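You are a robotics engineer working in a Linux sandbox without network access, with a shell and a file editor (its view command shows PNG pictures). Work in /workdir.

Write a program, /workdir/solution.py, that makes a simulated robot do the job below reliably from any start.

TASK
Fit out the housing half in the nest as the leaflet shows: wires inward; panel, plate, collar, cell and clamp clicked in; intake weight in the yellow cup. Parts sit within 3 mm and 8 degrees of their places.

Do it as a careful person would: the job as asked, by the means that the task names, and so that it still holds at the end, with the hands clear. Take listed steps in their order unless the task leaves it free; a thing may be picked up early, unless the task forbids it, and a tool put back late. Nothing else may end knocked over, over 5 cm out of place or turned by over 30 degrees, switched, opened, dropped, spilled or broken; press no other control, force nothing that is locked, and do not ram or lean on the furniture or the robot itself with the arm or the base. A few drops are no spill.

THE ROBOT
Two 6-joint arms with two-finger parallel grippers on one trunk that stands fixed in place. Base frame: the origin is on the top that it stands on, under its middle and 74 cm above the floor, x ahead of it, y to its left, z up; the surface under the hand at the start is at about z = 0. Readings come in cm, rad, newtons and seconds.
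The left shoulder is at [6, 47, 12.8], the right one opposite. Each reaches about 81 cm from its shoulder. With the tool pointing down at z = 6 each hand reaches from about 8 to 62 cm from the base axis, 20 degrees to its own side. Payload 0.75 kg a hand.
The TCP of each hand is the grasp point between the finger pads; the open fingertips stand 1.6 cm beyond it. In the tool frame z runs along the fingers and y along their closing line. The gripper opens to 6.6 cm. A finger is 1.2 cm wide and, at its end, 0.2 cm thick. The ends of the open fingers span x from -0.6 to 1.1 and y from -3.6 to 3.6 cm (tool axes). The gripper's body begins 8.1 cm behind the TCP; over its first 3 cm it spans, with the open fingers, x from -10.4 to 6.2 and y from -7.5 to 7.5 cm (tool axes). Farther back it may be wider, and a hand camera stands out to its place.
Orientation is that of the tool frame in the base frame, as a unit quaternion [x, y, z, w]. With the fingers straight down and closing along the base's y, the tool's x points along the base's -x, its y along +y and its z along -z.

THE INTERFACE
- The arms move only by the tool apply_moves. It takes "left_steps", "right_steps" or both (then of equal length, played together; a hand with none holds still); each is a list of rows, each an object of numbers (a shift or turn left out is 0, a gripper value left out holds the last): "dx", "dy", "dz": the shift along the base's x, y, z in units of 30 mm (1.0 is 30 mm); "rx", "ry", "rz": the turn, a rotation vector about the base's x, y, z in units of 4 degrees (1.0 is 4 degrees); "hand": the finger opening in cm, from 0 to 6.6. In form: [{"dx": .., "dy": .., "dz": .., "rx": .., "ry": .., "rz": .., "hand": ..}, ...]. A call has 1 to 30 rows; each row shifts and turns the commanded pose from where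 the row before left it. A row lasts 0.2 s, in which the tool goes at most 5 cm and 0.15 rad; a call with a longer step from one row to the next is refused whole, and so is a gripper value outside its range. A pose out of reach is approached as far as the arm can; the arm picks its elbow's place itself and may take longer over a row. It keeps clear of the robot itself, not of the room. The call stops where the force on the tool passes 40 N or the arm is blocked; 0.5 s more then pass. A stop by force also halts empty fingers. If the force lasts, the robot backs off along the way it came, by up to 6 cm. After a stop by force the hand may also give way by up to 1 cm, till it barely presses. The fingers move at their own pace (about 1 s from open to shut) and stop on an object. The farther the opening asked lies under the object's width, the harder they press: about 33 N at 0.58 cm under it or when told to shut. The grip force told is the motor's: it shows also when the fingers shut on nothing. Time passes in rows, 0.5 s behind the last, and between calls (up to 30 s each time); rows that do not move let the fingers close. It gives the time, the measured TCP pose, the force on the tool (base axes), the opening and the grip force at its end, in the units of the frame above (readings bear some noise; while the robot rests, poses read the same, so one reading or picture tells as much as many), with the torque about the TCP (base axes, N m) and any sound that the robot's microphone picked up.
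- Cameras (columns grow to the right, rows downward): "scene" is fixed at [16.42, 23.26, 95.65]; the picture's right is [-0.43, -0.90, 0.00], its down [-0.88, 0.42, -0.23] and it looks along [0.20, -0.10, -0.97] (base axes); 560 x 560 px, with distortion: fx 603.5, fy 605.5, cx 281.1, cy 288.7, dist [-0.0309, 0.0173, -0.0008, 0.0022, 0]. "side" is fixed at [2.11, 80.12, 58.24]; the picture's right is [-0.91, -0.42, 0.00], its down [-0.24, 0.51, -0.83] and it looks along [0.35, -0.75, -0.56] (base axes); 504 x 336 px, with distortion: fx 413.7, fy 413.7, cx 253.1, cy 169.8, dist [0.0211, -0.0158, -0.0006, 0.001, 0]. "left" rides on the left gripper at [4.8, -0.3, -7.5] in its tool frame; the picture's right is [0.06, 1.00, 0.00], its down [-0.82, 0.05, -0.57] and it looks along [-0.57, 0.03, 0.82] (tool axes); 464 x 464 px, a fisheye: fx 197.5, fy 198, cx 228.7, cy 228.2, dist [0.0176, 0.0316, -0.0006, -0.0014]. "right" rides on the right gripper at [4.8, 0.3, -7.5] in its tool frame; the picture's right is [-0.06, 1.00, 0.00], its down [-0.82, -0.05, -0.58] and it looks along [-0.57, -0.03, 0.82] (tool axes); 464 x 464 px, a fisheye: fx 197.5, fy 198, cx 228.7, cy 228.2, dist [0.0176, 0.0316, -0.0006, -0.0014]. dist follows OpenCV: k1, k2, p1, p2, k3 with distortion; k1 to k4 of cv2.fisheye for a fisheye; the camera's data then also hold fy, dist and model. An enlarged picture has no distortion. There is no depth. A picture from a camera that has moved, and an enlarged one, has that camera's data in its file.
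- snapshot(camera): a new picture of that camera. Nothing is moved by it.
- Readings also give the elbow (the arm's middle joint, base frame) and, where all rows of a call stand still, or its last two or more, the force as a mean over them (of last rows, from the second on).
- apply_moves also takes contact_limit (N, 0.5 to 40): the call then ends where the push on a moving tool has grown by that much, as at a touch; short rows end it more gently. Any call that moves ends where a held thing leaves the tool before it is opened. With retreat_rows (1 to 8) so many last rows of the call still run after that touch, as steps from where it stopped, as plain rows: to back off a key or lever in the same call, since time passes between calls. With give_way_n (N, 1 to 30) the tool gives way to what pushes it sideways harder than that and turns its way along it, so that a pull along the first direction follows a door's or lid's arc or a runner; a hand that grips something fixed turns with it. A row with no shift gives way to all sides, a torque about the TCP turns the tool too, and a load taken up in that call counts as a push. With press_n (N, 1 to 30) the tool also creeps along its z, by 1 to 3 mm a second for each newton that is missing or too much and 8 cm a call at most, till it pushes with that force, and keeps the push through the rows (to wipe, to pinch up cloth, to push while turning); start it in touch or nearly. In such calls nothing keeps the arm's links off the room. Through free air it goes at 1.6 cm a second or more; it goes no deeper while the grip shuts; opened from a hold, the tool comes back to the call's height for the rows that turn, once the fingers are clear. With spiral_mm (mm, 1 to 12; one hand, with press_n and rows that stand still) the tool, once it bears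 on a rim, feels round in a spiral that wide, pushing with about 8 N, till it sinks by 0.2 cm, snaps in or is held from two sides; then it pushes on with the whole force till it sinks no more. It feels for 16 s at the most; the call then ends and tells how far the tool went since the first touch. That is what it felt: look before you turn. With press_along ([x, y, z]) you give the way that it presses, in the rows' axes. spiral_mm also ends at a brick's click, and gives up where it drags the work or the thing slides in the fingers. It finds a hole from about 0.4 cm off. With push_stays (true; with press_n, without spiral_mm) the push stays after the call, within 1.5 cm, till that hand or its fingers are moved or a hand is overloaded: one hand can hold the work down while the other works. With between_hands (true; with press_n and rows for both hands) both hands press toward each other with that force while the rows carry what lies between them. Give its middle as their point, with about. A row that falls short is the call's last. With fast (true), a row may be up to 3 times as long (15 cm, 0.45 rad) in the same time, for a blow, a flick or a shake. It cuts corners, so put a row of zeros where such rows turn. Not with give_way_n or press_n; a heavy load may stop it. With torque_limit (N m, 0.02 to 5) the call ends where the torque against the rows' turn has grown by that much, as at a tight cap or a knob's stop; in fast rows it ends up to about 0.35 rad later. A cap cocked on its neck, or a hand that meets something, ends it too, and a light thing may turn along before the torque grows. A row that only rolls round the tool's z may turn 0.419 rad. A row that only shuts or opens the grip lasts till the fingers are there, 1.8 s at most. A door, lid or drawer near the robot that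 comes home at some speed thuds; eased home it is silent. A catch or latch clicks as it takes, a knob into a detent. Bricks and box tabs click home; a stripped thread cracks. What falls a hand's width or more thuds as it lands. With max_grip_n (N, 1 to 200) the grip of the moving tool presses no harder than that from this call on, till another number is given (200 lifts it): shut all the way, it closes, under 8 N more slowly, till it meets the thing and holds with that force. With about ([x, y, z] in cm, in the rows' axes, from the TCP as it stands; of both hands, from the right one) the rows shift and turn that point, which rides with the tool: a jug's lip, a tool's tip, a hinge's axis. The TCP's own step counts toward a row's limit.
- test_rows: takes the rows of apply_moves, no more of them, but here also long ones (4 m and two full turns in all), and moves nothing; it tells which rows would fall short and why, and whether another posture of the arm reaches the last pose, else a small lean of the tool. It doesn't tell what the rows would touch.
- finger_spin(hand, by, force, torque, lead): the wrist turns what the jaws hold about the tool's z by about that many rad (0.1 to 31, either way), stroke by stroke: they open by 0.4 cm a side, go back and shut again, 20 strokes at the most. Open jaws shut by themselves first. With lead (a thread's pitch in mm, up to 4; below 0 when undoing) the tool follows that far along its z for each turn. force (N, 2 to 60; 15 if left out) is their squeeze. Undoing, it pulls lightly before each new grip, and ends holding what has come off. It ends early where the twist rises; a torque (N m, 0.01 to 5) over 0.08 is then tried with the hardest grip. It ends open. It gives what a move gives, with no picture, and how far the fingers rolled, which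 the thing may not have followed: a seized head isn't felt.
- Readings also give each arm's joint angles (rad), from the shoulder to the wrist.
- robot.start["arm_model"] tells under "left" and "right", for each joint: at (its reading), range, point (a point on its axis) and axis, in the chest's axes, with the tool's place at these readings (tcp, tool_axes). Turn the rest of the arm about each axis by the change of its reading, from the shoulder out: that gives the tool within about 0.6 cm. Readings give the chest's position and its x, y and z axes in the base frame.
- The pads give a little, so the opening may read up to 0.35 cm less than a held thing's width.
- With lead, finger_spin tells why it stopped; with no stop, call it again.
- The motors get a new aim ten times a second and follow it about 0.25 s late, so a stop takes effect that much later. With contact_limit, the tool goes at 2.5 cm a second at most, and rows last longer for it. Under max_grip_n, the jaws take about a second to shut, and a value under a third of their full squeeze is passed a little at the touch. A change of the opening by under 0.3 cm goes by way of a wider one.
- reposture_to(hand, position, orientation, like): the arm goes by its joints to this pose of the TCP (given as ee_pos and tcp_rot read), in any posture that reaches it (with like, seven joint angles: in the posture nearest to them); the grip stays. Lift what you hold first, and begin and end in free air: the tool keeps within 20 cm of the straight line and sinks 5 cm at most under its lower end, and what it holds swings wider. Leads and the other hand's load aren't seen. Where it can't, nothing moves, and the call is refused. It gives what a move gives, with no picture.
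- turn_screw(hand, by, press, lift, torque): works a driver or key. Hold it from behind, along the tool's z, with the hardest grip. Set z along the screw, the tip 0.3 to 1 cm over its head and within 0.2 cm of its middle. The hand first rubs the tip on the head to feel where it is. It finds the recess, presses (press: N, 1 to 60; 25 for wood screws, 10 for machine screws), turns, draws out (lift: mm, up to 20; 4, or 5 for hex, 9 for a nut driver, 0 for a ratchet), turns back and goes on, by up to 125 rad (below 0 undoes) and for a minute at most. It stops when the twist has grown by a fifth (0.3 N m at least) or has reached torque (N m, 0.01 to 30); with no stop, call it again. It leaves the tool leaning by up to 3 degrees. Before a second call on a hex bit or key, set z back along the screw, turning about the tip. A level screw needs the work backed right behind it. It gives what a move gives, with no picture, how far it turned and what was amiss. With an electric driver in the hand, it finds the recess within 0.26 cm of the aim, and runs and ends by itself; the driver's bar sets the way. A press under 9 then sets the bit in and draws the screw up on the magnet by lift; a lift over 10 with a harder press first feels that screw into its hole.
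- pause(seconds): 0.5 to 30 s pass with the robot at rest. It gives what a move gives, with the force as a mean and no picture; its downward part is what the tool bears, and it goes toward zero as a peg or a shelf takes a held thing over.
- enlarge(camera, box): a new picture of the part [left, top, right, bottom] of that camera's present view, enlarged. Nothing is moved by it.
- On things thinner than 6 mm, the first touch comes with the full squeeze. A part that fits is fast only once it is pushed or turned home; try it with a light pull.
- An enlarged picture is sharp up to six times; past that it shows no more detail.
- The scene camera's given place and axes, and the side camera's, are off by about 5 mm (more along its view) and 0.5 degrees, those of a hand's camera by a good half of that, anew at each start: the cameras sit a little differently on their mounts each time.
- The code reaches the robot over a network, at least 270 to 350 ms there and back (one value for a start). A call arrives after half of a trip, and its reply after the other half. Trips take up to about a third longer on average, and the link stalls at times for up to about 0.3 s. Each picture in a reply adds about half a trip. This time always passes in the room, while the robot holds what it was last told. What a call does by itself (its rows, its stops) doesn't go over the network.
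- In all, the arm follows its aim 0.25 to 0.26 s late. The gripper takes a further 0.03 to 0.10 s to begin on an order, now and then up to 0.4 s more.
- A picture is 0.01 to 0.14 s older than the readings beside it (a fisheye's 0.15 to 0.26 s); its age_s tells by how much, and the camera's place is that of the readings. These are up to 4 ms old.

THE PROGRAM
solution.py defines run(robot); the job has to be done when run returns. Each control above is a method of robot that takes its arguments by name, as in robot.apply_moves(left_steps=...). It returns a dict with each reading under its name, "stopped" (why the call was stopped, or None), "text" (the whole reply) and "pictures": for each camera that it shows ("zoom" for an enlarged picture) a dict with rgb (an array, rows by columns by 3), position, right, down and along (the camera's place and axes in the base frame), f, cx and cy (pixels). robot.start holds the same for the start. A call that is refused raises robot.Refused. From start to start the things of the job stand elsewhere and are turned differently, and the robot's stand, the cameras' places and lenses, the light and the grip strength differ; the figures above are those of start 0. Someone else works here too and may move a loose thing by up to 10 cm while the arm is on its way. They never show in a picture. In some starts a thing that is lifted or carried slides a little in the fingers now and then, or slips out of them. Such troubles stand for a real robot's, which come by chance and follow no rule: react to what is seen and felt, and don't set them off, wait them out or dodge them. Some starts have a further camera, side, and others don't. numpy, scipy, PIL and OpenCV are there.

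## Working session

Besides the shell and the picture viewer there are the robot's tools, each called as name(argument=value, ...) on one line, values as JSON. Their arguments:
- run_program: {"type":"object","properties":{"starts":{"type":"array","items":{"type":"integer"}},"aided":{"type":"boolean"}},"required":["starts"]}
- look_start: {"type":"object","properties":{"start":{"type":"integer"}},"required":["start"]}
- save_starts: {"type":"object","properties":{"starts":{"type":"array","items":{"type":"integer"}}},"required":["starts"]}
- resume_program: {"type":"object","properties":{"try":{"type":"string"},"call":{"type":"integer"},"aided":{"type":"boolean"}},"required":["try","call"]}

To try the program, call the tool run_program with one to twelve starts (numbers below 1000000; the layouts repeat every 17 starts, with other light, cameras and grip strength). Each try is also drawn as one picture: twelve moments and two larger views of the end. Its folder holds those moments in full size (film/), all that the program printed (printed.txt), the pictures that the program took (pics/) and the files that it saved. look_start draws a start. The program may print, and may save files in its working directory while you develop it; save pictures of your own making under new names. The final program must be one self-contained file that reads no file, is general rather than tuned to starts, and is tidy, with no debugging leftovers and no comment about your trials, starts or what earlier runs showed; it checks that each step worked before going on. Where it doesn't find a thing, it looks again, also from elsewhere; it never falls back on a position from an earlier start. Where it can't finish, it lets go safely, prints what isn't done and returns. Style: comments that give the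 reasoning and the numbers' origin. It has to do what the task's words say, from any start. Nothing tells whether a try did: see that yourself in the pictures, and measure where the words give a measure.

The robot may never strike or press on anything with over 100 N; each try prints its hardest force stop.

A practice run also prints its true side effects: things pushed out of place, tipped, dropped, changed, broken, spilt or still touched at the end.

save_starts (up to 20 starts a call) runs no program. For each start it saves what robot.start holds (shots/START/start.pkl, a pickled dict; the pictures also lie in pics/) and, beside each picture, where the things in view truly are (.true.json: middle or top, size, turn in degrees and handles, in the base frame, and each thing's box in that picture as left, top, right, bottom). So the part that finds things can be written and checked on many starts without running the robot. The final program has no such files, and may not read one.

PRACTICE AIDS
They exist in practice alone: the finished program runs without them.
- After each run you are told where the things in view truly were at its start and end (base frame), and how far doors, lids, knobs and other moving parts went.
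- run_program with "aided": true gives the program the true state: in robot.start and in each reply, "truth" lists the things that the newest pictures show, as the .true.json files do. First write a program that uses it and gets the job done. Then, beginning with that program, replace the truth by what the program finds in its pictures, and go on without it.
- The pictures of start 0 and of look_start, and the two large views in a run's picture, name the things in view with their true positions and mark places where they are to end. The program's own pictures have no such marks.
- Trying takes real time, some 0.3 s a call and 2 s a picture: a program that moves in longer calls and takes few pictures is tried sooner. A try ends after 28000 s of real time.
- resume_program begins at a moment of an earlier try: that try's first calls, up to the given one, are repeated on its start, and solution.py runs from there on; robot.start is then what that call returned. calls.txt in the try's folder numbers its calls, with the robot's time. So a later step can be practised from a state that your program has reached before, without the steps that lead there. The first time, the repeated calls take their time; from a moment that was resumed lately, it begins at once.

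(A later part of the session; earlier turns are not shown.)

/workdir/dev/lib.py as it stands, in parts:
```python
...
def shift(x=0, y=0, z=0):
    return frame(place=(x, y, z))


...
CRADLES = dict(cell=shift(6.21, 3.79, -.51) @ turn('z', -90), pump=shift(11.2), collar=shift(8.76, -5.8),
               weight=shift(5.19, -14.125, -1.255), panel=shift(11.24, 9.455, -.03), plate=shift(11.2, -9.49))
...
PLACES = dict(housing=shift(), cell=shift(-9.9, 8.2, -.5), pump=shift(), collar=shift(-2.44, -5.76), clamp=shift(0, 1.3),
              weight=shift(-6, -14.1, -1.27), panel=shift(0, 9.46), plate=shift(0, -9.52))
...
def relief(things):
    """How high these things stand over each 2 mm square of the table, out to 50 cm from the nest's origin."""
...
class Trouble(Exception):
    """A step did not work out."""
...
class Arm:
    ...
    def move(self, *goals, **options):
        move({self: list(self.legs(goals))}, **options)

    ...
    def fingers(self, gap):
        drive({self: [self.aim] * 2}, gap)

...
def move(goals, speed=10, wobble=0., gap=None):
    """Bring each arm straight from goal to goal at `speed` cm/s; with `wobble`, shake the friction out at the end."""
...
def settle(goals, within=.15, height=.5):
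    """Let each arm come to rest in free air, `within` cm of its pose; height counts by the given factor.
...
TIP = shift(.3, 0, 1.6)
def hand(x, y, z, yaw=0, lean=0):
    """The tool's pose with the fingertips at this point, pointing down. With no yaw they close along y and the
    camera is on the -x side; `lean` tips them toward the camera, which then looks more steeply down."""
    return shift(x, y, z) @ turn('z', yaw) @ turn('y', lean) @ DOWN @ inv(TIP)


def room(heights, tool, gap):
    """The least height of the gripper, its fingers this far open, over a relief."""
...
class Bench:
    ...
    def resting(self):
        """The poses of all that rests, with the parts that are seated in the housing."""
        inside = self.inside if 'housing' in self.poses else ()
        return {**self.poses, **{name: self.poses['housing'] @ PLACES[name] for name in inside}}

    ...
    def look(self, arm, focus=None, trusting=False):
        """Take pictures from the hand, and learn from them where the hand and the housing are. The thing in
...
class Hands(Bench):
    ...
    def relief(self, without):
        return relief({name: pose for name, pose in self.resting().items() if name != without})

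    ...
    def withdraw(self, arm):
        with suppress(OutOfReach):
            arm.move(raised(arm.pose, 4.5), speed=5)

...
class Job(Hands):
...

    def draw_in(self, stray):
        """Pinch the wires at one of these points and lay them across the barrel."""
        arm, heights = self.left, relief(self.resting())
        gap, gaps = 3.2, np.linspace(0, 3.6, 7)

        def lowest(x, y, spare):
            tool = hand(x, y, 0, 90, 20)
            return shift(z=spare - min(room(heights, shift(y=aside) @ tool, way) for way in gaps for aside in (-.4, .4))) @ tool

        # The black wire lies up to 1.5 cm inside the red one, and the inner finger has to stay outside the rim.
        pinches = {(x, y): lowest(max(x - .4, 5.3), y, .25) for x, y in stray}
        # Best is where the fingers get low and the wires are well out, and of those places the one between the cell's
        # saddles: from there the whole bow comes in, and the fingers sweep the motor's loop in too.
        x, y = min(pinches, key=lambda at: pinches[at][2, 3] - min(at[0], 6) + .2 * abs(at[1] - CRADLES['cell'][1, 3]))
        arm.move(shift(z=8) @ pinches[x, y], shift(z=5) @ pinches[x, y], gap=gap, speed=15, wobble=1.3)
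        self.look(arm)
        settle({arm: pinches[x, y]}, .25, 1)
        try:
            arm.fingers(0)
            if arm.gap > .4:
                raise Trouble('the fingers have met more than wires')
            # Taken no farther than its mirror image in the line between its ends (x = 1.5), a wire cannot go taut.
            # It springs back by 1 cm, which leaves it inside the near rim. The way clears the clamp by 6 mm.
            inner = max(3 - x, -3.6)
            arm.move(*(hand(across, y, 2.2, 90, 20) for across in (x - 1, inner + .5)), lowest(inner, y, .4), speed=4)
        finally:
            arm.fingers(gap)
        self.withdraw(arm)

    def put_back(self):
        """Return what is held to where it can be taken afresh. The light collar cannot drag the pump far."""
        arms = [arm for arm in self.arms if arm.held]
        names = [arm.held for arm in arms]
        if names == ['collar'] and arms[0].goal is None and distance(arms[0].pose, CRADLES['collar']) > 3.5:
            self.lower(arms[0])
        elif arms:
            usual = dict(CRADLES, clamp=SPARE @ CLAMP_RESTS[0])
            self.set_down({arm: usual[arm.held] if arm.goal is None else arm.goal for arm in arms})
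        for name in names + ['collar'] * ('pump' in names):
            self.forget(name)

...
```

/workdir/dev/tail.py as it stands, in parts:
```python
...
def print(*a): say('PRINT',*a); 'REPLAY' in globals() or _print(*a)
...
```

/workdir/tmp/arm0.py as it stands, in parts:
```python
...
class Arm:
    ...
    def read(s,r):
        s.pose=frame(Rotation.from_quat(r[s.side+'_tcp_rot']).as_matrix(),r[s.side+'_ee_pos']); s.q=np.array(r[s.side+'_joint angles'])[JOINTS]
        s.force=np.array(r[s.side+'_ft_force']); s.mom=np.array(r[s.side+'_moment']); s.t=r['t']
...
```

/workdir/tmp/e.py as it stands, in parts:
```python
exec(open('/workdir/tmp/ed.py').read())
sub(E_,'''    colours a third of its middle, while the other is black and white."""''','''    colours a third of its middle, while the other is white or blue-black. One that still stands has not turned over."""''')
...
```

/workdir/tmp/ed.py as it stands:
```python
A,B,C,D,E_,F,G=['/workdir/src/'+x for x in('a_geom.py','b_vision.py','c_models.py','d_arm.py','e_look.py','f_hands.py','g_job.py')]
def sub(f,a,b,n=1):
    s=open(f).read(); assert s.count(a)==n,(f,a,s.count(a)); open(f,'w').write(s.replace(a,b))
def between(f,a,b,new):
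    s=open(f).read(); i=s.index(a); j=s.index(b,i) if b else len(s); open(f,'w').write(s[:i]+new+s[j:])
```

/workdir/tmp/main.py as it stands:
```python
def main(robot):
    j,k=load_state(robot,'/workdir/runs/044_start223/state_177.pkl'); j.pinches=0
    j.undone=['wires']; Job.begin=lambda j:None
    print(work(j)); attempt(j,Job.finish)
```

```bash
cd /workdir && cat src/d_arm.py && cat dev/tail.py && cat build.py
```

```text
# ---------------------------------------------------------------- moving
class Trouble(Exception):
    """A step did not work out."""


class OutOfReach(Trouble):
    """A move ended where the arm could follow no farther."""


class Blocked(Trouble):
    """The hand, or what it holds, has met something."""


OPEN = 6.6  # the gripper's widest opening
JOINTS = [0, 1, 3, 4, 5, 6]  # the readings list seven angles; the third is a dummy
# Half the dead band that friction gives each joint (rad), from slow sweeps to and fro. A wobble of
# this size that dies away leaves every joint in the middle of its band, where it no longer creeps.
PLAY = np.array([4, 16, -18, 6, 9, 4]) * 1e-3
# How stiff each joint is (N m / rad), from the lag of the joints against the force while pressing.
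STIFFNESS = np.array([150, 265, 230, 20, 37, 10])


class Arm:
    """One arm. Its readings are some degrees off, so it keeps an estimate of that error (an offset for
    each joint and one for the tool) that every look improves; all poses here are in the nest's frame."""

    def __init__(self, robot, side):
        self.robot, self.side = robot, side
        self.model = robot.start['arm_model'][side]
        self.chest_axes = np.transpose(robot.start['chest axes'])
        self.shoulder = robot.start['chest position'] + self.chest_axes @ self.model['point'][1]
        self.note(robot.start)
        self.aim = self.read.copy()
        # How far the tool rests from its command, and the variance of that in units of one landing's scatter.
        self.sag, self.sag_doubt = np.zeros(6), 9.
        self.told_mount = inv(self.read) @ View(robot.start['pictures'][side]).told
        self.mount = self.told_mount
        self.base = np.eye(4)
        self.error = np.zeros(12)
        # The fingertips lie some millimetres and 2 to 6 degrees from their reading, mostly by the light wrist's joints.
        self.doubt = np.diag(np.r_[np.radians([1, 1.5, 1.5, 3, 3, 3]), .6, .6, .6, np.radians([1, 1, 1])] ** 2)
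        self.held = self.width = None       # the name of the thing in the hand, and its width between the pads
        self.gripped = self.in_hand = None  # its pose in the tool's frame: as taken, and as last seen
        self.goal = None                    # where it is to be set down, if not in its place
        self.snapped = False                # whether it was heard to snap in
        self.popped = False                 # whether some part was heard to spring out

    def note(self, reply):
        """Take this arm's readings from a reply."""
        own = {key[len(self.side) + 1:]: value for key, value in reply.items() if key.startswith(self.side)}
        self.read = frame(Rotation.from_quat(own['tcp_rot']).as_matrix(), own['ee_pos'])
        self.angles = np.array(own['joint angles'])[JOINTS]
        self.gap = own['finger_gap']

    def forward(self, angles):
        """The tool's pose (up to a fixed shift) and its Jacobian at these joint angles."""
        pose, axes = frame(self.chest_axes), []
        for joint, angle in zip(JOINTS, angles):
            axis, point = unit(self.model['axis'][joint]), np.array(self.model['point'][joint])
            axes.append((pose[:3, :3] @ axis, put(pose, point)))
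            pose = pose @ shift(*point) @ twist(np.r_[0, 0, 0, axis * (angle - self.model['at'][joint])]) @ shift(*-point)
        tool = pose @ frame(np.transpose(self.model['tool_axes']), self.model['tcp'])
        return tool, np.array([np.r_[np.cross(axis, tool[:3, 3] - point), axis] for axis, point in axes]).T

    def effect(self, angles):
        """How the twelve errors move the tool."""
        return np.hstack([self.forward(angles)[1], np.eye(6)])

    @property
    def pose(self):
        return self.base @ stepped(self.read, self.effect(self.angles) @ self.error)

    def is_at(self, pose, within, height=.5):
        """Height counts by this factor, and a turn by what it shifts a point 3 cm from the fingertips."""
        step = step_between(self.pose @ TIP, pose @ TIP)
        return np.linalg.norm(step * [1, 1, height, 3, 3, 3]) < within

    def grips(self):
        """The pads give, so the opening may read up to 0.35 cm under the thing's width."""
        return max(self.width - .45, .15) < self.gap < self.width + .35

    def hiders(self):
        parts = dict(finger_poses(self.pose, self.gap), palm=self.pose)
        return [(MODELS[name], pose) for name, pose in parts.items()]

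    def solve(self, pose):
        """The joint angles and the reading with which the tool is truly at this pose, and how far it falls short."""
        angles, offset = self.angles, step_between(self.forward(self.angles)[0], self.read)
        for _ in range(40):
            reading = stepped(inv(self.base) @ pose, -self.effect(angles) @ self.error)
            tool, jacobian = self.forward(angles)
            short = step_between(stepped(tool, offset), reading)
            step = np.linalg.solve(jacobian, short)
            angles = angles + step / max(1, np.abs(step).max() / .2)
            if np.abs(step).max() < 1e-4:
                break
        return (angles + np.pi) % (2 * np.pi) - np.pi, reading, np.linalg.norm(short)

    def reaches(self, pose):
        """With a tenth of a radian to spare in each joint; twice that in the elbow, which goes soft when straight.
        The wrist, 20 cm behind the tool, gets no farther than 61 cm from the shoulder."""
        if np.linalg.norm(put(inv(self.base) @ pose, [0, 0, -20]) - self.shoulder) > 62:
            return False
        angles, _, short = self.solve(pose)
        low, high = np.array(self.model['range'])[JOINTS].T
        return short < .1 and ((angles > low + [.1, .1, .2, .1, .1, .1]) & (angles < high - .1)).all()

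    def aim_for(self, pose):
        """The command that brings the tool truly to this pose, and the arm's Jacobian there."""
        angles, reading, _ = self.solve(pose)
        return stepped(reading, self.sag), self.forward(angles)[1]

    def learn(self, pose, spread):
        """A Kalman step: the tool was seen at this pose, with this covariance (base axes, prior included)."""
        effect = self.effect(self.angles)
        prior = effect @ self.doubt @ effect.T
        gain = self.doubt @ effect.T @ np.linalg.inv(prior)
        self.doubt = self.doubt - gain @ (prior - spread) @ gain.T
        for _ in range(2):
            self.error = self.error + gain @ step_between(inv(self.base) @ self.pose, inv(self.base) @ pose)

    def rows(self, aims, gap):
        """The rows, in units of 3 cm and 4 degrees, that command these poses one after the other."""
        steps = [step_between(a, b) for a, b in zip([self.aim] + aims, aims)]
        rows = [dict(zip(('dx', 'dy', 'dz', 'rx', 'ry', 'rz'), [*step[:3] / 3, *np.degrees(step[3:]) / 4]))
                for step in steps]
        if gap is not None:
            rows[0]['hand'] = float(np.clip(gap, 0, OPEN))
        return rows

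    def legs(self, goals):
        """The wrist cannot roll all the way round, so a wide roll goes by a pose that has it half done. A long way
        also bends there, so as to pass 22 cm from the arm's own shoulder."""
        start, roll, shoulder = self.pose, self.angles[5], put(self.base, self.shoulder)
        for goal in goals:
            end, half = self.solve(goal)[0][5], frame(goal[:3, :3], (start[:3, 3] + goal[:3, 3]) / 2)
            away = (half[:3, 3] - shoulder) * [1, 1, 0]
            bend = max(22 - np.linalg.norm(away), 0) * (apart(start, goal)[0] > 25)
            if abs(end - roll) > 2 or bend > 3:
                half = shift(*bend * unit(away)) @ half
                yield half @ turn('z', np.degrees(self.solve(half)[0][5] - (roll + end) / 2))
            yield goal
            start, roll = goal, end

    def clears(self, pose, down=0):
        """Whether the arm keeps clear of the robot's own body on its way to this pose, the last `down` cm of it from
        above, and 1.2 cm round it."""
        goals = [shift(*aside) @ pose for aside in ((0, 0, down), (1.2, 0, 0), (0, 1.2, 0), (-1.2, 0, 0), (0, -1.2, 0))]
        rows = self.rows([self.aim_for(goal)[0] for goal in self.legs(goals)], None)
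        return "robot's body" not in self.robot.test_rows(**{self.side + '_steps': rows})['text']

    def move(self, *goals, **options):
        move({self: list(self.legs(goals))}, **options)

    def press(self, goal, newtons, rows=10):
        """Push straight down toward a pose with about this force, and ease off. The soft arm would skid outward
        under it, so the command leads by as much as the joints will give; a wobble keeps them from sticking."""
        aim, jacobian = self.aim_for(goal)
        pushed = stepped(aim, jacobian @ (jacobian[2] * -newtons / 100 / STIFFNESS))
        step, wobble = step_between(self.aim, pushed), .6 * play(jacobian)
        aims = [stepped(self.aim, step * (row + 1) / rows + wobble * (-1) ** (row // 2)) for row in range(rows)]
        drive({self: aims + [pushed, pushed, stepped(aim, step_between(aim, pushed) / 2), aim]})

    def fingers(self, gap):
        drive({self: [self.aim] * 2}, gap)

    def picture(self, box=None):
        """A view of the hand's camera; it also tells where the tool was read at that moment."""
        view = take(self.robot, self.side, box)
        self.read = view.told @ inv(self.told_mount)
        view.pose, view.hiders = self.pose @ self.mount, self.hiders()
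        return view


def finger_poses(tool, gap):
    """Where the models of both fingers are at this opening."""
    return dict(finger=tool @ shift(y=gap / 2), thumb=tool @ shift(y=-gap / 2))


def play(jacobian):
    """The tool's step that takes every joint to the edge of its dead band. The bands grow with the load,
    that is with how far the arm is stretched out (the shoulder's lever, in cm)."""
    return jacobian @ PLAY * np.clip((abs(jacobian[2, 1]) / 52) ** 1.5, .85, 1.35)


def drive(routes, gap=None):
    """Command one arm or both through their poses, one a row and 30 rows a call."""
    lead = next(iter(routes))
    for first in range(0, len(routes[lead]), 30):
        steps = {arm.side + '_steps': arm.rows(aims[first:first + 30], gap) for arm, aims in routes.items()}
        reply = lead.robot.apply_moves(**steps)
        heard = reply.get('heard') or ''
        cut_short, back = reply['stopped'] or 'out of reach' in reply['text'], {}
        for arm, aims in routes.items():
            before = arm.read
            arm.note(reply)
            arm.snapped, arm.popped = arm.snapped or 'snap' in heard, arm.popped or 'pop' in heard
            arm.aim = stepped(arm.read, arm.sag) if cut_short else aims[:first + 30][-1]
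            # The error drifts as the arm moves: about 1 mm and 0.2 degrees in 3 cm.
            cm, degrees = apart(before, arm.read)
            arm.sag_doubt += (cm / 5) ** 2 + (degrees / 15) ** 2 + .03
            arm.doubt[6:, 6:] += spread_of(np.sqrt(.003 + .004 * cm + .001 * degrees),
                                           np.sqrt(.03 + .01 * cm + .004 * degrees))
            back[arm] = [stepped(arm.aim, step_between(arm.read, before) / max(1, cm / 3, degrees / 8))]
        if cut_short:
            if "robot's body" in reply['text'] and len(routes[lead]) > 1:
                # This near to itself the robot would refuse the next move too, so one row takes it back the way it came.
                with suppress(Trouble):
                    drive(back)
            raise Trouble(reply['stopped']) if reply['stopped'] else OutOfReach('a pose is out of reach')


def move(goals, speed=10, wobble=0., gap=None):
    """Bring each arm straight from goal to goal at `speed` cm/s; with `wobble`, shake the friction out at the end."""
    routes = {arm: [arm.aim] for arm in goals}
    for leg in zip(*goals.values()):
        aimed = {arm: arm.aim_for(goal) for arm, goal in zip(goals, leg)}
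        steps = {arm: step_between(routes[arm][-1], aim) for arm, (aim, _) in aimed.items()}
        # A row may turn 0.15 rad; at the top speed of 15 cm/s, counting 22 cm for a radian keeps it under that.
        length = max(max(np.linalg.norm(step[:3]), 22 * np.linalg.norm(step[3:])) for step in steps.values())
        rows = int(length / (.2 * speed)) + 1
        for arm, step in steps.items():
            routes[arm] += [stepped(routes[arm][-1], step * (row + 1) / rows) for row in range(rows)]
    if wobble:
        # Each swing lasts two rows, for the arm follows a quarter of a second late.
        swings = wobble * np.repeat(np.linspace(1, 0, 9) * (-1) ** np.arange(9), 2)
        for arm, (aim, jacobian) in aimed.items():
            routes[arm] += [stepped(aim, play(jacobian) * swing) for swing in swings]
    drive({arm: aims[1:] for arm, aims in routes.items()}, gap)
    if wobble:
        for arm in goals:
            gain = arm.sag_doubt / (arm.sag_doubt + 1)
            arm.sag, arm.sag_doubt = arm.sag + gain * (step_between(arm.read, arm.aim) - arm.sag), gain


def settle(goals, within=.15, height=.5):
    """Let each arm come to rest in free air, `within` cm of its pose; height counts by the given factor.
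    A landing scatters by about 0.8 mm, so it may take several. One that stays far off has met something."""
    sags = {arm: arm.sag for arm in goals}
    for landing, wobble in enumerate((1.3, 1.2, 1.1, 1.1, 1.2, 1.1, 1.1, 1.1)):
        if goals:
            move({arm: [goal] for arm, goal in goals.items()}, speed=4, wobble=wobble)
            goals = {arm: goal for arm, goal in goals.items() if not arm.is_at(goal, within, height)}
        for arm in goals:
            if landing and np.linalg.norm((arm.sag - sags[arm])[:3]) > .7:
                arm.sag = sags[arm]
                raise Blocked(f'the {arm.side} hand has met something')


def take(robot, camera, box=None):
    """A camera's picture; with a box, that part of it, enlarged."""
    if box is None:
        return View(robot.snapshot(camera=camera)['pictures'][camera])
    return View(robot.enlarge(camera=camera, box=box)['pictures']['zoom'])


def box_round(view, point, radius):
    """The square of a view that shows this much (cm) round a point; past six times, enlarging adds nothing."""
    size = np.array(view.rgb.shape[1::-1])
    half = int(np.clip(radius * view.scale(point), size.min() / 12, size.min() / 3))
    middle = np.clip(view.project(point), half, size - half).astype(int)
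    return [int(v) for v in (*middle - half, *middle + half)]


# A point on the fingertips' ends, which span x from 0.1 to 1.1 in the tool's frame.
TIP = shift(.3, 0, 1.6)


def hand(x, y, z, yaw=0, lean=0):
    """The tool's pose with the fingertips at this point, pointing down. With no yaw they close along y and the
    camera is on the -x side; `lean` tips them toward the camera, which then looks more steeply down."""
    return shift(x, y, z) @ turn('z', yaw) @ turn('y', lean) @ DOWN @ inv(TIP)


def room(heights, tool, gap):
    """The least height of the gripper, its fingers this far open, over a relief."""
    # The body's span is that of the robot's description, with the wrist behind it. Each piece is felt along the
    # lines between its corners.
    pieces = [put(tool, box(-10.4, 6.2, -7.5, 7.5, -11.1, -8.1)), put(tool, box(-4, 4, -4, 4, -24, -11.1))]
    pieces += [put(pose, body.corners) for name, pose in finger_poses(tool, gap).items() for body in MODELS[name]]
    part = np.linspace(0, .5, 8)[:, None, None, None]
    points = np.vstack([(part * corners + (1 - part) * corners[:, None]).reshape(-1, 3) for corners in pieces])
    return heights_over(heights, points).min()


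def raised(tool, cm):
    """The tool's pose so far up, as nearly straight up as fingers can go that have a thing between them."""
    return shift(*cm * unit(UP - tool[:3, 1] * tool[2, 1])) @ tool


def slant(tool):
    """Degrees between the fingers and straight down."""
    return np.degrees(np.arccos(np.clip(-tool[2, 2], -1, 1)))
# ---- dev harness: records replies, logs fits
import pickle, copy, time, sys, os
np.set_printoptions(precision=2,suppress=True,linewidth=200)
def show(T): return np.r_[T[:3,3],Rotation.from_matrix(T[:3,:3]).as_euler('xyz',degrees=True)].round(2)
LOG=[]; FITS=[]; N=[0]; BUDGET=[620]
def say(*a):
    LOG.append(f'{N[0]:3d} '+' '.join(str(x) for x in a))
def strip(r):
    r=dict(r); r['pictures']={k:{kk:vv for kk,vv in p.items() if kk!='rgb'} for k,p in (r.get('pictures') or {}).items()}; return r
class Rec:
    def __init__(s,robot): s.r=robot; s.start=robot.start; s.Refused=robot.Refused; s.calls=[('start',{},strip(robot.start))]
    def __getattr__(s,name):
        def call(**kw):
            N[0]+=1
            if N[0]==BUDGET[0]: raise RuntimeError('budget')
            try: r=getattr(s.r,name)(**kw)
            except s.Refused as e: say('REFUSED',e); s.calls.append((name,kw,str(e))); raise
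            s.calls.append((name,kw,strip(r)))
            if name not in('snapshot','enlarge'):
                extra=[l for l in r['text'].split('\n') if l.strip() and not l.startswith(('t:','left_','right_','chest','left joints allow','right joints allow'))]
                if extra or r['stopped']: say('TEXT',r['stopped'],' | '.join(extra)[:300])
            return r
        return call
_fit=fit
def fit(views,poses,freedoms,reaches,moves=None):
    m=_fit(views,poses,freedoms,reaches,moves)
    FITS.append((N[0],','.join(list(f.names)[0] for f in freedoms),[copy.copy(v) for v in views],dict(m.poses)) if 'REPLAY' in globals() else 0)
    back=inv(m.poses['nest']) if len(poses)>1 and 'nest' in poses else np.eye(4); out=[]
    for f,v in zip(freedoms,m.moves):
        n='nest' if 'nest' in f.names else list(f.names)[0]
        out.append(f"{n} {m.shares[n]:.2f}/{m.counts[n]} "+str(np.r_[v[:3],np.degrees(v[3:])].round(2) if n in('nest','finger') else show(back@m.poses[n])))
    say('fit',len(FITS)-1,f'v{len(views)}',' | '.join(out))
    return m
_settle=settle
def settle(goals,*a,**k):
    n=N[0]; _settle(goals,*a,**k); say('settle',N[0]-n,*[step_between(g,s.pose)[:3] for s,g in goals.items()])
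_fingers=Arm.fingers
def fingers(s,gap,*a,**k):
    _fingers(s,gap,*a,**k); say('fingers',s.side,round(gap,2),'->',s.gap,'tip',show(s.pose@TIP@DOWN))
Arm.fingers=fingers
_run=run
_print=print
def print(*a): say('PRINT',*a); 'REPLAY' in globals() or _print(*a)
def run(robot):
    rec=Rec(robot) if 'REPLAY' not in globals() else robot
    try: main(rec)
    except Exception:
        import traceback; say(traceback.format_exc()); _print(traceback.format_exc()[-300:])
    finally:
        if 'REPLAY' not in globals():
            pickle.dump(rec.calls,open('calls.pkl','wb')); open('log.txt','w').write('\n'.join(LOG)+'\n')

def peek(j,*points,r=5):
    for p in points: j.scene(np.array(p,float),r)

_press=Arm.press
def press(s,goal,newtons,*a,**k):
    r=_press(s,goal,newtons,*a,**k); say('press',newtons,s.snapped,'off',step_between(goal,s.pose)[:3]); return r
Arm.press=press
def watch(j,P=None,r=7):
    if P is None:
        j.right.move(hand(-2,-32,22,yaw=85,lean=-20),hand(1,-16,11,yaw=85,lean=-42),speed=15,wobble=1); j.rv=j.right.picture(); j.rv.pose=j.right.pose@j.right.mount; return
    j.right.picture(box_round(j.rv,np.array(P,float),r))

JOBS=[]
_init=Job.__init__
def init(s,r): _init(s,r); JOBS.append(s)
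Job.__init__=init

def save_state(j,k):
    if 'REPLAY' in globals(): return
    def clean(d): return {a:b for a,b in d.items() if a not in('robot','left','right','arms','wide','rv','near')}
    wide=copy.copy(j.wide); wide.channels={}; wide.hiders=[]
    pickle.dump((k,N[0],clean(j.__dict__),[clean(a.__dict__) for a in j.arms],wide.__dict__),open(f'state_{N[0]}.pkl','wb'))
def load_state(robot,path):
    k,n,d,arms,wide=pickle.load(open(path,'rb')); N[0]=n
    j=Job.__new__(Job); j.__dict__.update(d); j.robot=robot; j.arms=[]
    for a in arms:
        arm=Arm.__new__(Arm); arm.__dict__.update(a); arm.robot=robot; j.arms.append(arm)
    j.left,j.right=j.arms=tuple(j.arms); j.wide=View.__new__(View); j.wide.__dict__.update(wide)
    if 'REPLAY' not in globals(): open('first','w').write(str(n))
    return j,k
_attempt=attempt
def attempt(j,step):
    say('STEP',step.__name__); ok=_attempt(j,step)
    if ok and step.__name__ not in('seat_housing','finish','inspect','<lambda>','misplace'): save_state(j,step.__name__)
    return ok
_inspect=Job.inspect
def inspect(j):
    _inspect(j); print('faults',j.undone)
Job.inspect=inspect
def whole(robot,tries=None,upto=None):
    global ORDER
    if upto: ORDER=ORDER[:ORDER.index(upto)+1]; Job.inspect=lambda j:None
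    global ATTEMPTS; ATTEMPTS=tries or ATTEMPTS
    try: _run(robot)
    finally:
        j=JOBS[-1]; j.scene(); peek(j,(-2,-9,0),(0,5,0),r=8)
def rest(j,names):
    try:
        for n in names:
            if not all(attempt(j,s) for s in STEPS[n]): break
        else: j.inspect()
    finally:
        attempt(j,Job.finish); j.scene(); peek(j,(-2,-9,0),(0,5,0),r=8)

# induced slips: DROPS[name] = list of path lengths (cm) into a carry
DROPS={}; CARRY=[0]
_carry=Hands.carry
def carry(j,arms,*a):
    CARRY[0]=all(x.goal is None for x in arms)
    try: _carry(j,arms,*a)
    finally: CARRY[0]=0
Hands.carry=carry
_drive=drive
def drive(routes,gap=None,**o):
    for arm,aims in routes.items():
        if CARRY[0] and DROPS.get(arm.held):
            run=np.cumsum([np.linalg.norm((b-a)[:3,3]) for a,b in zip([arm.aim]+aims,aims)])
            k=np.searchsorted(run,DROPS[arm.held][0])
            if k<len(aims)-18*(len(aims)>20):
                DROPS[arm.held].pop(0); name=arm.held
                _drive({a:r[:k+1] for a,r in routes.items()},gap,**o); at=arm.pose@arm.in_hand
                _drive({arm:[arm.aim]*2},arm.gap+.5); r=arm.robot.pause(seconds=.5)
                t=[t for t in r.get('truth') or [] if name in t['name'].split()[-2:]]
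                print('DROP',name,'from',show(at)[:3].round(1),*[f"to {(np.array(x['centre'])-[35.5,10,3]).round(1)} {x['yaw']+90:.0f} t{x['tilt']}" for x in t[:1]])
                raise Trouble('induced')
            DROPS[arm.held][0]-=run[-1]
    _drive(routes,gap,**o)
_plan=Hands.plan
def plan(j,name,goals,gap):
    say('plan',name,show(j.poses[name])); pickle.dump((name,j.poses,j.inside,goals),open(f'plan_{N[0]}.pkl','wb')) if 'REPLAY' not in globals() else 0
    arm,hold,goal=_plan(j,name,goals,gap); a,b=j.poses[name]@hold.grip,goal@hold.grip
    say('plan',arm.side,hold.width,'tip',(hold.grip@TIP)[:3,3].round(1),'slant',round(slant(a)),round(slant(b)),'goal',show(goal).round(0)); return arm,hold,goal
Hands.plan=plan
def rng_of(robot): return np.random.default_rng(int(abs(robot.start['left_ee_pos'][0])*100+abs(robot.start['pictures']['scene']['position'][0])*1000))
_stray=Bench.stray_wire
def stray_wire(j):
    s=_stray(j); say('stray',len(s),np.array(max(s)) if s else ''); return s
Bench.stray_wire=stray_wire
import sys,glob
src=''.join(open(f).read() for f in sorted(glob.glob('/workdir/src/*.py')))
open('/workdir/dev/lib.py','w').write(src)
if len(sys.argv)>1: open('/workdir/solution.py','w').write(src+''.join('\n\n'+open(f).read() for f in sys.argv[1:] if f!='final'))
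```

```bash
cd /workdir && python3 build.py && cat > tmp/lane.py <<'E'
import sys; sys.path.insert(0,'/workdir/dev')
from lib import *
np.set_printoptions(precision=2,suppress=True,linewidth=200)
things={n:PLACES[n] for n in PLACES}; things['nest']=np.eye(4)
H=relief(things)
def low(x,y,gap,asides=(-.3,.3)):
    tool=hand(x,y,0,90,20)
    return -min(room(H,shift(y=a)@tool,w) for w in np.linspace(0,gap,7) for a in asides)
for gap in (2.6,3.2):
  print('gap',gap)
  xs=np.arange(5.2,8.1,.3); print('      ',xs)
  for y in np.arange(2.75,5.1,.25): print(f'{y:5.2f}',np.array([low(x,y,gap) for x in xs]))
E
python3 tmp/lane.py
```

```text
gap 2.6
       [5.2 5.5 5.8 6.1 6.4 6.7 7.  7.3 7.6 7.9]
 2.75 [-0.68 -0.68 -0.68 -0.68 -0.68 -0.68 -0.68 -0.68 -0.68 -0.68]
 3.00 [-0.75 -0.75 -0.75 -0.75 -0.75 -0.75 -0.75 -0.75 -0.75 -0.75]
 3.25 [-0.85 -0.85 -0.85 -0.85 -0.85 -0.85 -0.85 -0.85 -0.85 -0.81]
 3.50 [-0.47 -0.47 -0.76 -1.35 -1.93 -1.93 -1.93 -1.93 -1.64 -0.81]
 3.75 [-0.47 -0.47 -0.76 -1.35 -1.93 -1.93 -1.93 -1.93 -1.64 -0.94]
 4.00 [-0.47 -0.47 -0.76 -1.35 -1.7  -1.7  -1.7  -1.7  -1.64 -0.94]
 4.25 [-0.47 -0.47 -0.76 -1.35 -1.41 -1.41 -1.41 -1.41 -1.41 -1.11]
 4.50 [-0.47 -0.47 -0.76 -0.82 -0.82 -0.82 -0.82 -0.82 -0.82 -0.82]
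 4.75 [-0.47 -0.47 -0.53 -0.53 -0.53 -0.53 -0.53 -0.53 -0.53 -0.53]
 5.00 [-0.47 -0.47 -0.53 -0.53 -0.53 -0.53 -0.53 -0.53 -0.53 -0.53]
gap 3.2
       [5.2 5.5 5.8 6.1 6.4 6.7 7.  7.3 7.6 7.9]
 2.75 [-0.51 -0.68 -0.68 -0.68 -0.68 -0.68 -0.68 -0.68 -0.68 -0.52]
 3.00 [-0.51 -0.75 -0.75 -0.75 -0.75 -0.75 -0.75 -0.75 -0.75 -0.23]
 3.25 [-0.51 -0.85 -0.85 -0.85 -0.85 -0.85 -0.85 -0.85 -0.81 -0.23]
 3.50 [-0.47 -0.47 -0.47 -0.76 -1.35 -1.93 -1.93 -1.64 -0.81 -0.23]
 3.75 [-0.47 -0.47 -0.47 -0.76 -1.35 -1.93 -1.93 -1.64 -0.94 -0.23]
 4.00 [-0.47 -0.47 -0.47 -0.76 -1.35 -1.7  -1.7  -1.64 -0.94 -0.23]
 4.25 [-0.47 -0.47 -0.47 -0.76 -1.35 -1.41 -1.41 -1.41 -1.11 -0.33]
 4.50 [-0.47 -0.47 -0.47 -0.76 -0.82 -0.82 -0.82 -0.82 -0.82 -0.43]
 4.75 [-0.47 -0.47 -0.47 -0.53 -0.53 -0.53 -0.53 -0.53 -0.53 -0.5 ]
 5.00 [-0.47 -0.47 -0.47 -0.53 -0.53 -0.53 -0.53 -0.53 -0.53 -0.53]
```

```bash
cd /workdir && cat > tmp/e1.py <<'E'
exec(open('/workdir/tmp/ed.py').read())
between(G,'    def draw_in(self, stray):','    def put_back(self):','''    def draw_in(self, stray):
        """Pinch the wires at one of these points and lay them across the barrel."""
        arm, heights, gap = self.left, relief(self.resting()), 3.2

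        def lowest(x, y, spare):
            """The hand as low over a point as its fingers can shut, should it land 3 mm off."""
            tool = hand(x, y, 0, 90, 20)
            clear = min(room(heights, shift(y=off) @ tool, way) for way in np.linspace(0, gap, 7) for off in (-.3, .3))
            return shift(z=spare - clear) @ tool

        def demerit(choice):
            """Best is where the fingers get low and the wires are well out, and of those places the one between the
            cell's saddles: from there the whole bow comes in, and the fingers sweep the motor's loop in too."""
            wire, (x, y, z) = choice[0], (choice[1] @ TIP)[:3, 3]
            return z - min(wire, 5.5) + .2 * abs(y - CRADLES['cell'][1, 3]) + .1 * abs(x - wire)

        # The black wire may lie to either side of the red one, and the inner finger has to stay outside the rim.
        wire, pinch = min(((wire, lowest(x, y, .25)) for wire, y in stray for x in np.arange(5.2, 14, .5)
                           if abs(x - wire) < gap / 2 - .2), key=demerit)
        arm.move(shift(z=8) @ pinch, shift(z=5) @ pinch, gap=gap, speed=15, wobble=1.3)
        self.look(arm)
        settle({arm: pinch}, .25, 1)
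        try:
            arm.fingers(0)
            if arm.gap > .4:
                raise Trouble('the fingers have met more than wires')
            # Taken no farther than its mirror image in the line between its ends (x = 1.5), a wire cannot go taut.
            # It springs back by 1 cm, which leaves it inside the near rim. The way clears the clamp by 6 mm.
            (x, y), inner = (pinch @ TIP)[:2, 3], max(3 - max(wire, pinch[0, 3]), -3.6)
            arm.move(*(hand(across, y, 2.2, 90, 20) for across in (x - 1, inner + .5)), lowest(inner, y + .5, .4), speed=4)
        finally:
            arm.fingers(gap)
        self.withdraw(arm)

''')
E
python3 tmp/e1.py && python3 build.py dev/tail.py tmp/main.py && awk 'length>125' dev/lib.py; cat >> tmp/lane.py <<'E'
import time; t=time.time(); [low(6,3,3.2) for _ in range(100)]; print((time.time()-t)/100)
E
python3 tmp/lane.py | tail -1
```

```text
0.0026268386840820313
```

resume_program(try="044_start223", call=177, aided=true)

```text
start 223: the program ran to its end; ended at 507 s after 18 calls; force stops 0; side effects: none; picture: runs/056_start223/film.png
truly, at the start (base frame, cm): bare housing half middle [40.2, 36.0, 0.8], turned -92.0 degrees; leaded pump middle [46.7, 9.7, 3.0], turned -90.0 degrees; piped intake weight middle [40.7, -3.6, 1.7], turned 90.0 degrees; leaded switch panel middle [46.7, 19.4, 3.0], turned -90.0 degrees; leaded lamp plate middle [46.7, 0.5, 3.0], turned -90.0 degrees; leaded battery cell middle [41.7, 13.8, 2.5], turned -180.0 degrees; piped bottle collar middle [44.3, 4.2, 3.0], turned -90.0 degrees; pump clamp middle [25.4, 33.0, 1.3], turned -85.0 degrees; crank case middle [35.5, -13.5, 3.6], turned -90.0 degrees; large motor middle [44.0, -13.5, 3.2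], turned -90.0 degrees; short intake tube middle [41.2, 1.4, 2.0]; diaphragm holder middle [27.0, -16.5, 0.7], turned -90.0 degrees; wobble plate middle [37.0, -21.5, 0.9], turned -90.0 degrees; short feed tube middle [46.9, 5.0, 3.3]; black cell wire middle [43.6, 11.7, 1.7]; red cell wire middle [43.4, 12.2, 1.7]
truly, at the end (base frame, cm): bare housing half middle [29.5, 10.1, 2.0], turned -91.0 degrees; leaded pump middle [35.4, 9.8, 3.0], turned -90.0 degrees; piped intake weight middle [29.5, -3.6, 1.7], turned 91.0 degrees; leaded switch panel middle [35.5, 19.4, 3.0], turned -91.0 degrees; leaded lamp plate middle [35.3, 0.6, 3.0], turned -89.0 degrees; leaded battery cell middle [25.6, 18.4, 2.5], turned -90.0 degrees; piped bottle collar middle [32.9, 4.3, 3.0], turned -90.0 degrees; pump clamp middle [35.4, 11.4, 3.4], turned -90.0 degrees; diaphragm holder middle [27.0, -16.5, 0.7], turned -90.0 degrees; wobble plate middle [37.0, -21.5, 0.9], turned -90.0 degrees; crank case middle [35.5, -13.5, 3.6], turned -90.0 degrees; brass cam middle [45.0, -21.5, 0.6], turned -90.0 degrees; valve plate middle [44.5, -43.5, 0.6], turned -90.0 degrees; large motor middle [44.0, -13.5, 3.2], turned -90.0 degrees; pump head middle [44.5, -52.5, 1.2], turned -90.0 degrees; short intake tube middle [30.0, 1.5, 2.0]
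faults []
True
```

```bash
cd /workdir && cut -c1-170 runs/056_start223/log.txt; cat tmp/zz.py; python3 tmp/zz.py 056 3 520
```

```text
177 STEP <lambda>
177 STEP tuck_wires
180 stray 59 [ 7.   -1.25]
183 fit 0 v1 housing 0.59/109 [-0.11  0.08  0.   -0.    0.2  -0.51] | nest 0.82/58 [-0.2  -0.33 -0.1  -0.28  0.16  0.49]
183 fit 1 v1 housing 0.60/111 [-0.11  0.06  0.    0.    0.24 -0.64] | nest 0.81/57 [-0.19 -0.32 -0.09 -0.34  0.16  0.52]
184 settle 1 [-0.05  0.03  0.1 ]
185 fingers left 0 -> 0.0 tip [ 6.69  3.83 -1.59 -0.02 19.97 90.15]
187 fingers left 3.2 -> 3.21 tip [-3.32  4.22  0.84 -0.51 19.97 89.46]
191 stray 0 
191 STEP inspect
194 fit 2 v3 housing 0.94/1398 [-0.07  0.08 -0.01 -0.05 -0.06 -0.55] | weight 1.00/45 [ -5.99 -14.01  -1.27  -0.     0.     0.72] | nest 0.86/923 [-0.03 -0.05 -0.03 -0.02
195 stray 0 
195 PRINT faults []
195 PRINT True
195 STEP finish
import sys,glob,cv2,numpy as np
d=sorted(glob.glob('/workdir/runs/'+(sys.argv[1] if len(sys.argv)>1 else '')+'*'))[-1]
cols=int(sys.argv[2]) if len(sys.argv)>2 else 4; size=int(sys.argv[3]) if len(sys.argv)>3 else 400
z=sorted(glob.glob(d+'/pics/*_zoom.png'))
if len(sys.argv)>4: z=eval('z['+sys.argv[4]+']')
ims=[cv2.resize(cv2.imread(f),(size,size),interpolation=cv2.INTER_AREA) for f in z]
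while len(ims)%cols: ims.append(0*ims[0])
cv2.imwrite('/workdir/tmp/m.png',np.vstack([np.hstack(ims[i:i+cols]) for i in range(0,len(ims),cols)])); print(d,len(z))
/workdir/runs/056_start223 6
```

View /workdir/tmp/m.png

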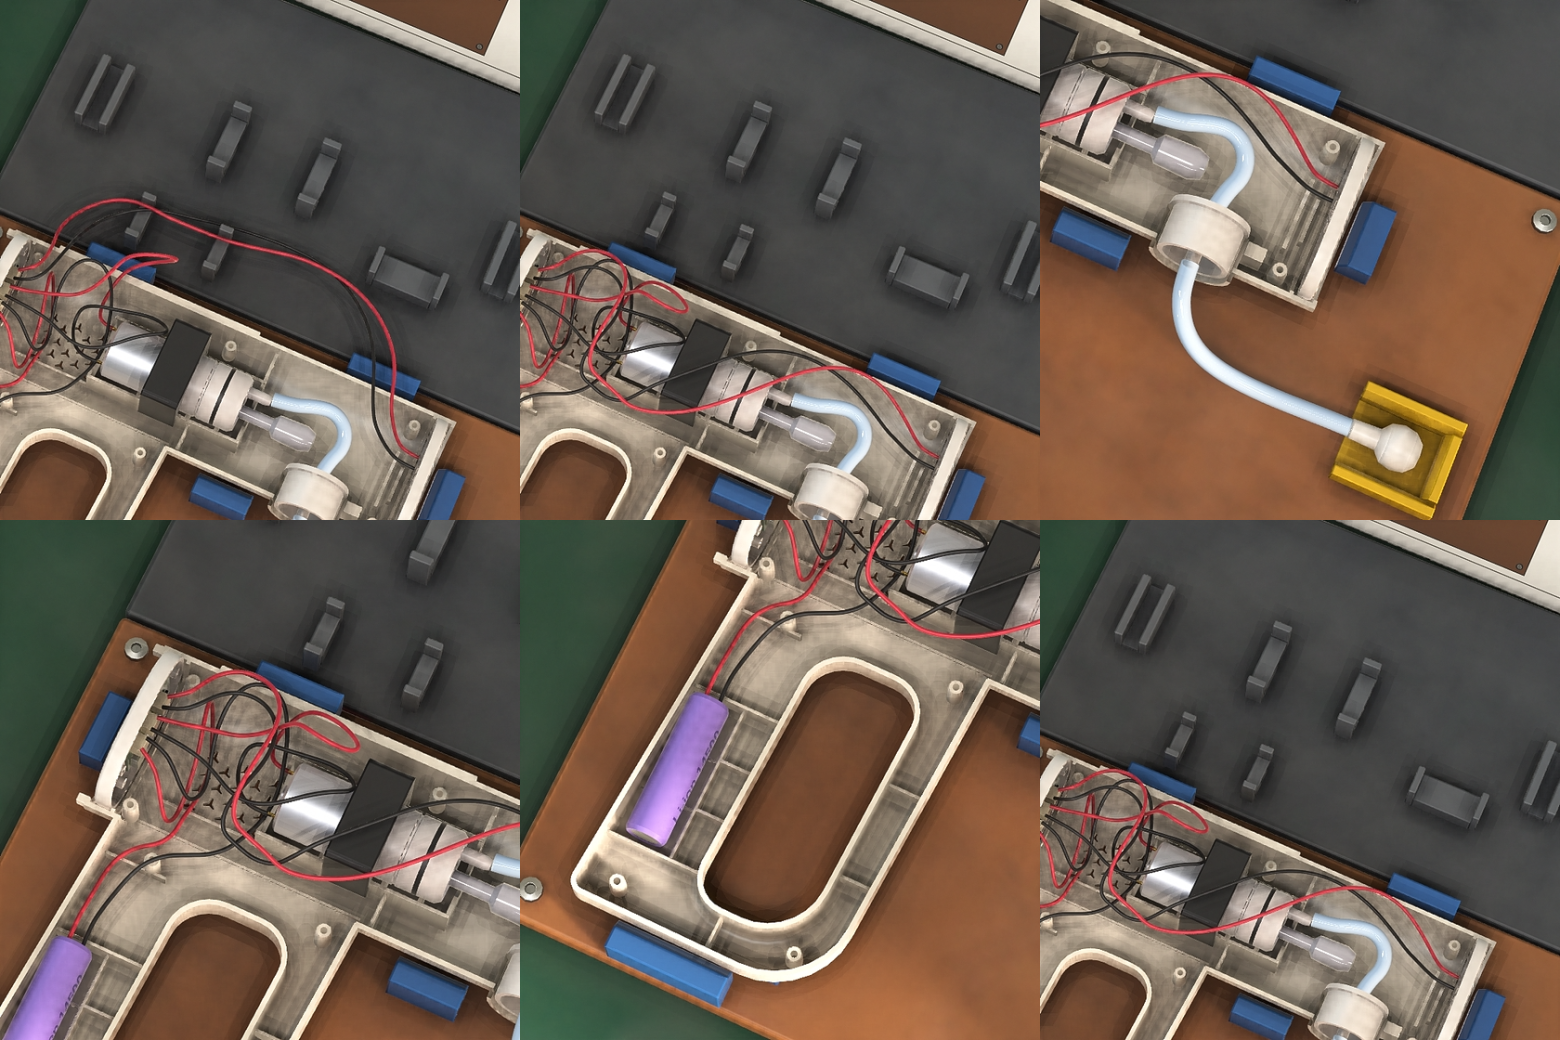

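```bash
cd /workdir && cp tmp/main.py tmp/main_resume_wires.py && echo 'def main(robot): whole(robot)' > tmp/main.py && python3 build.py dev/tail.py tmp/main.py && cp -r src src_v11
```

```text
(no output)
```

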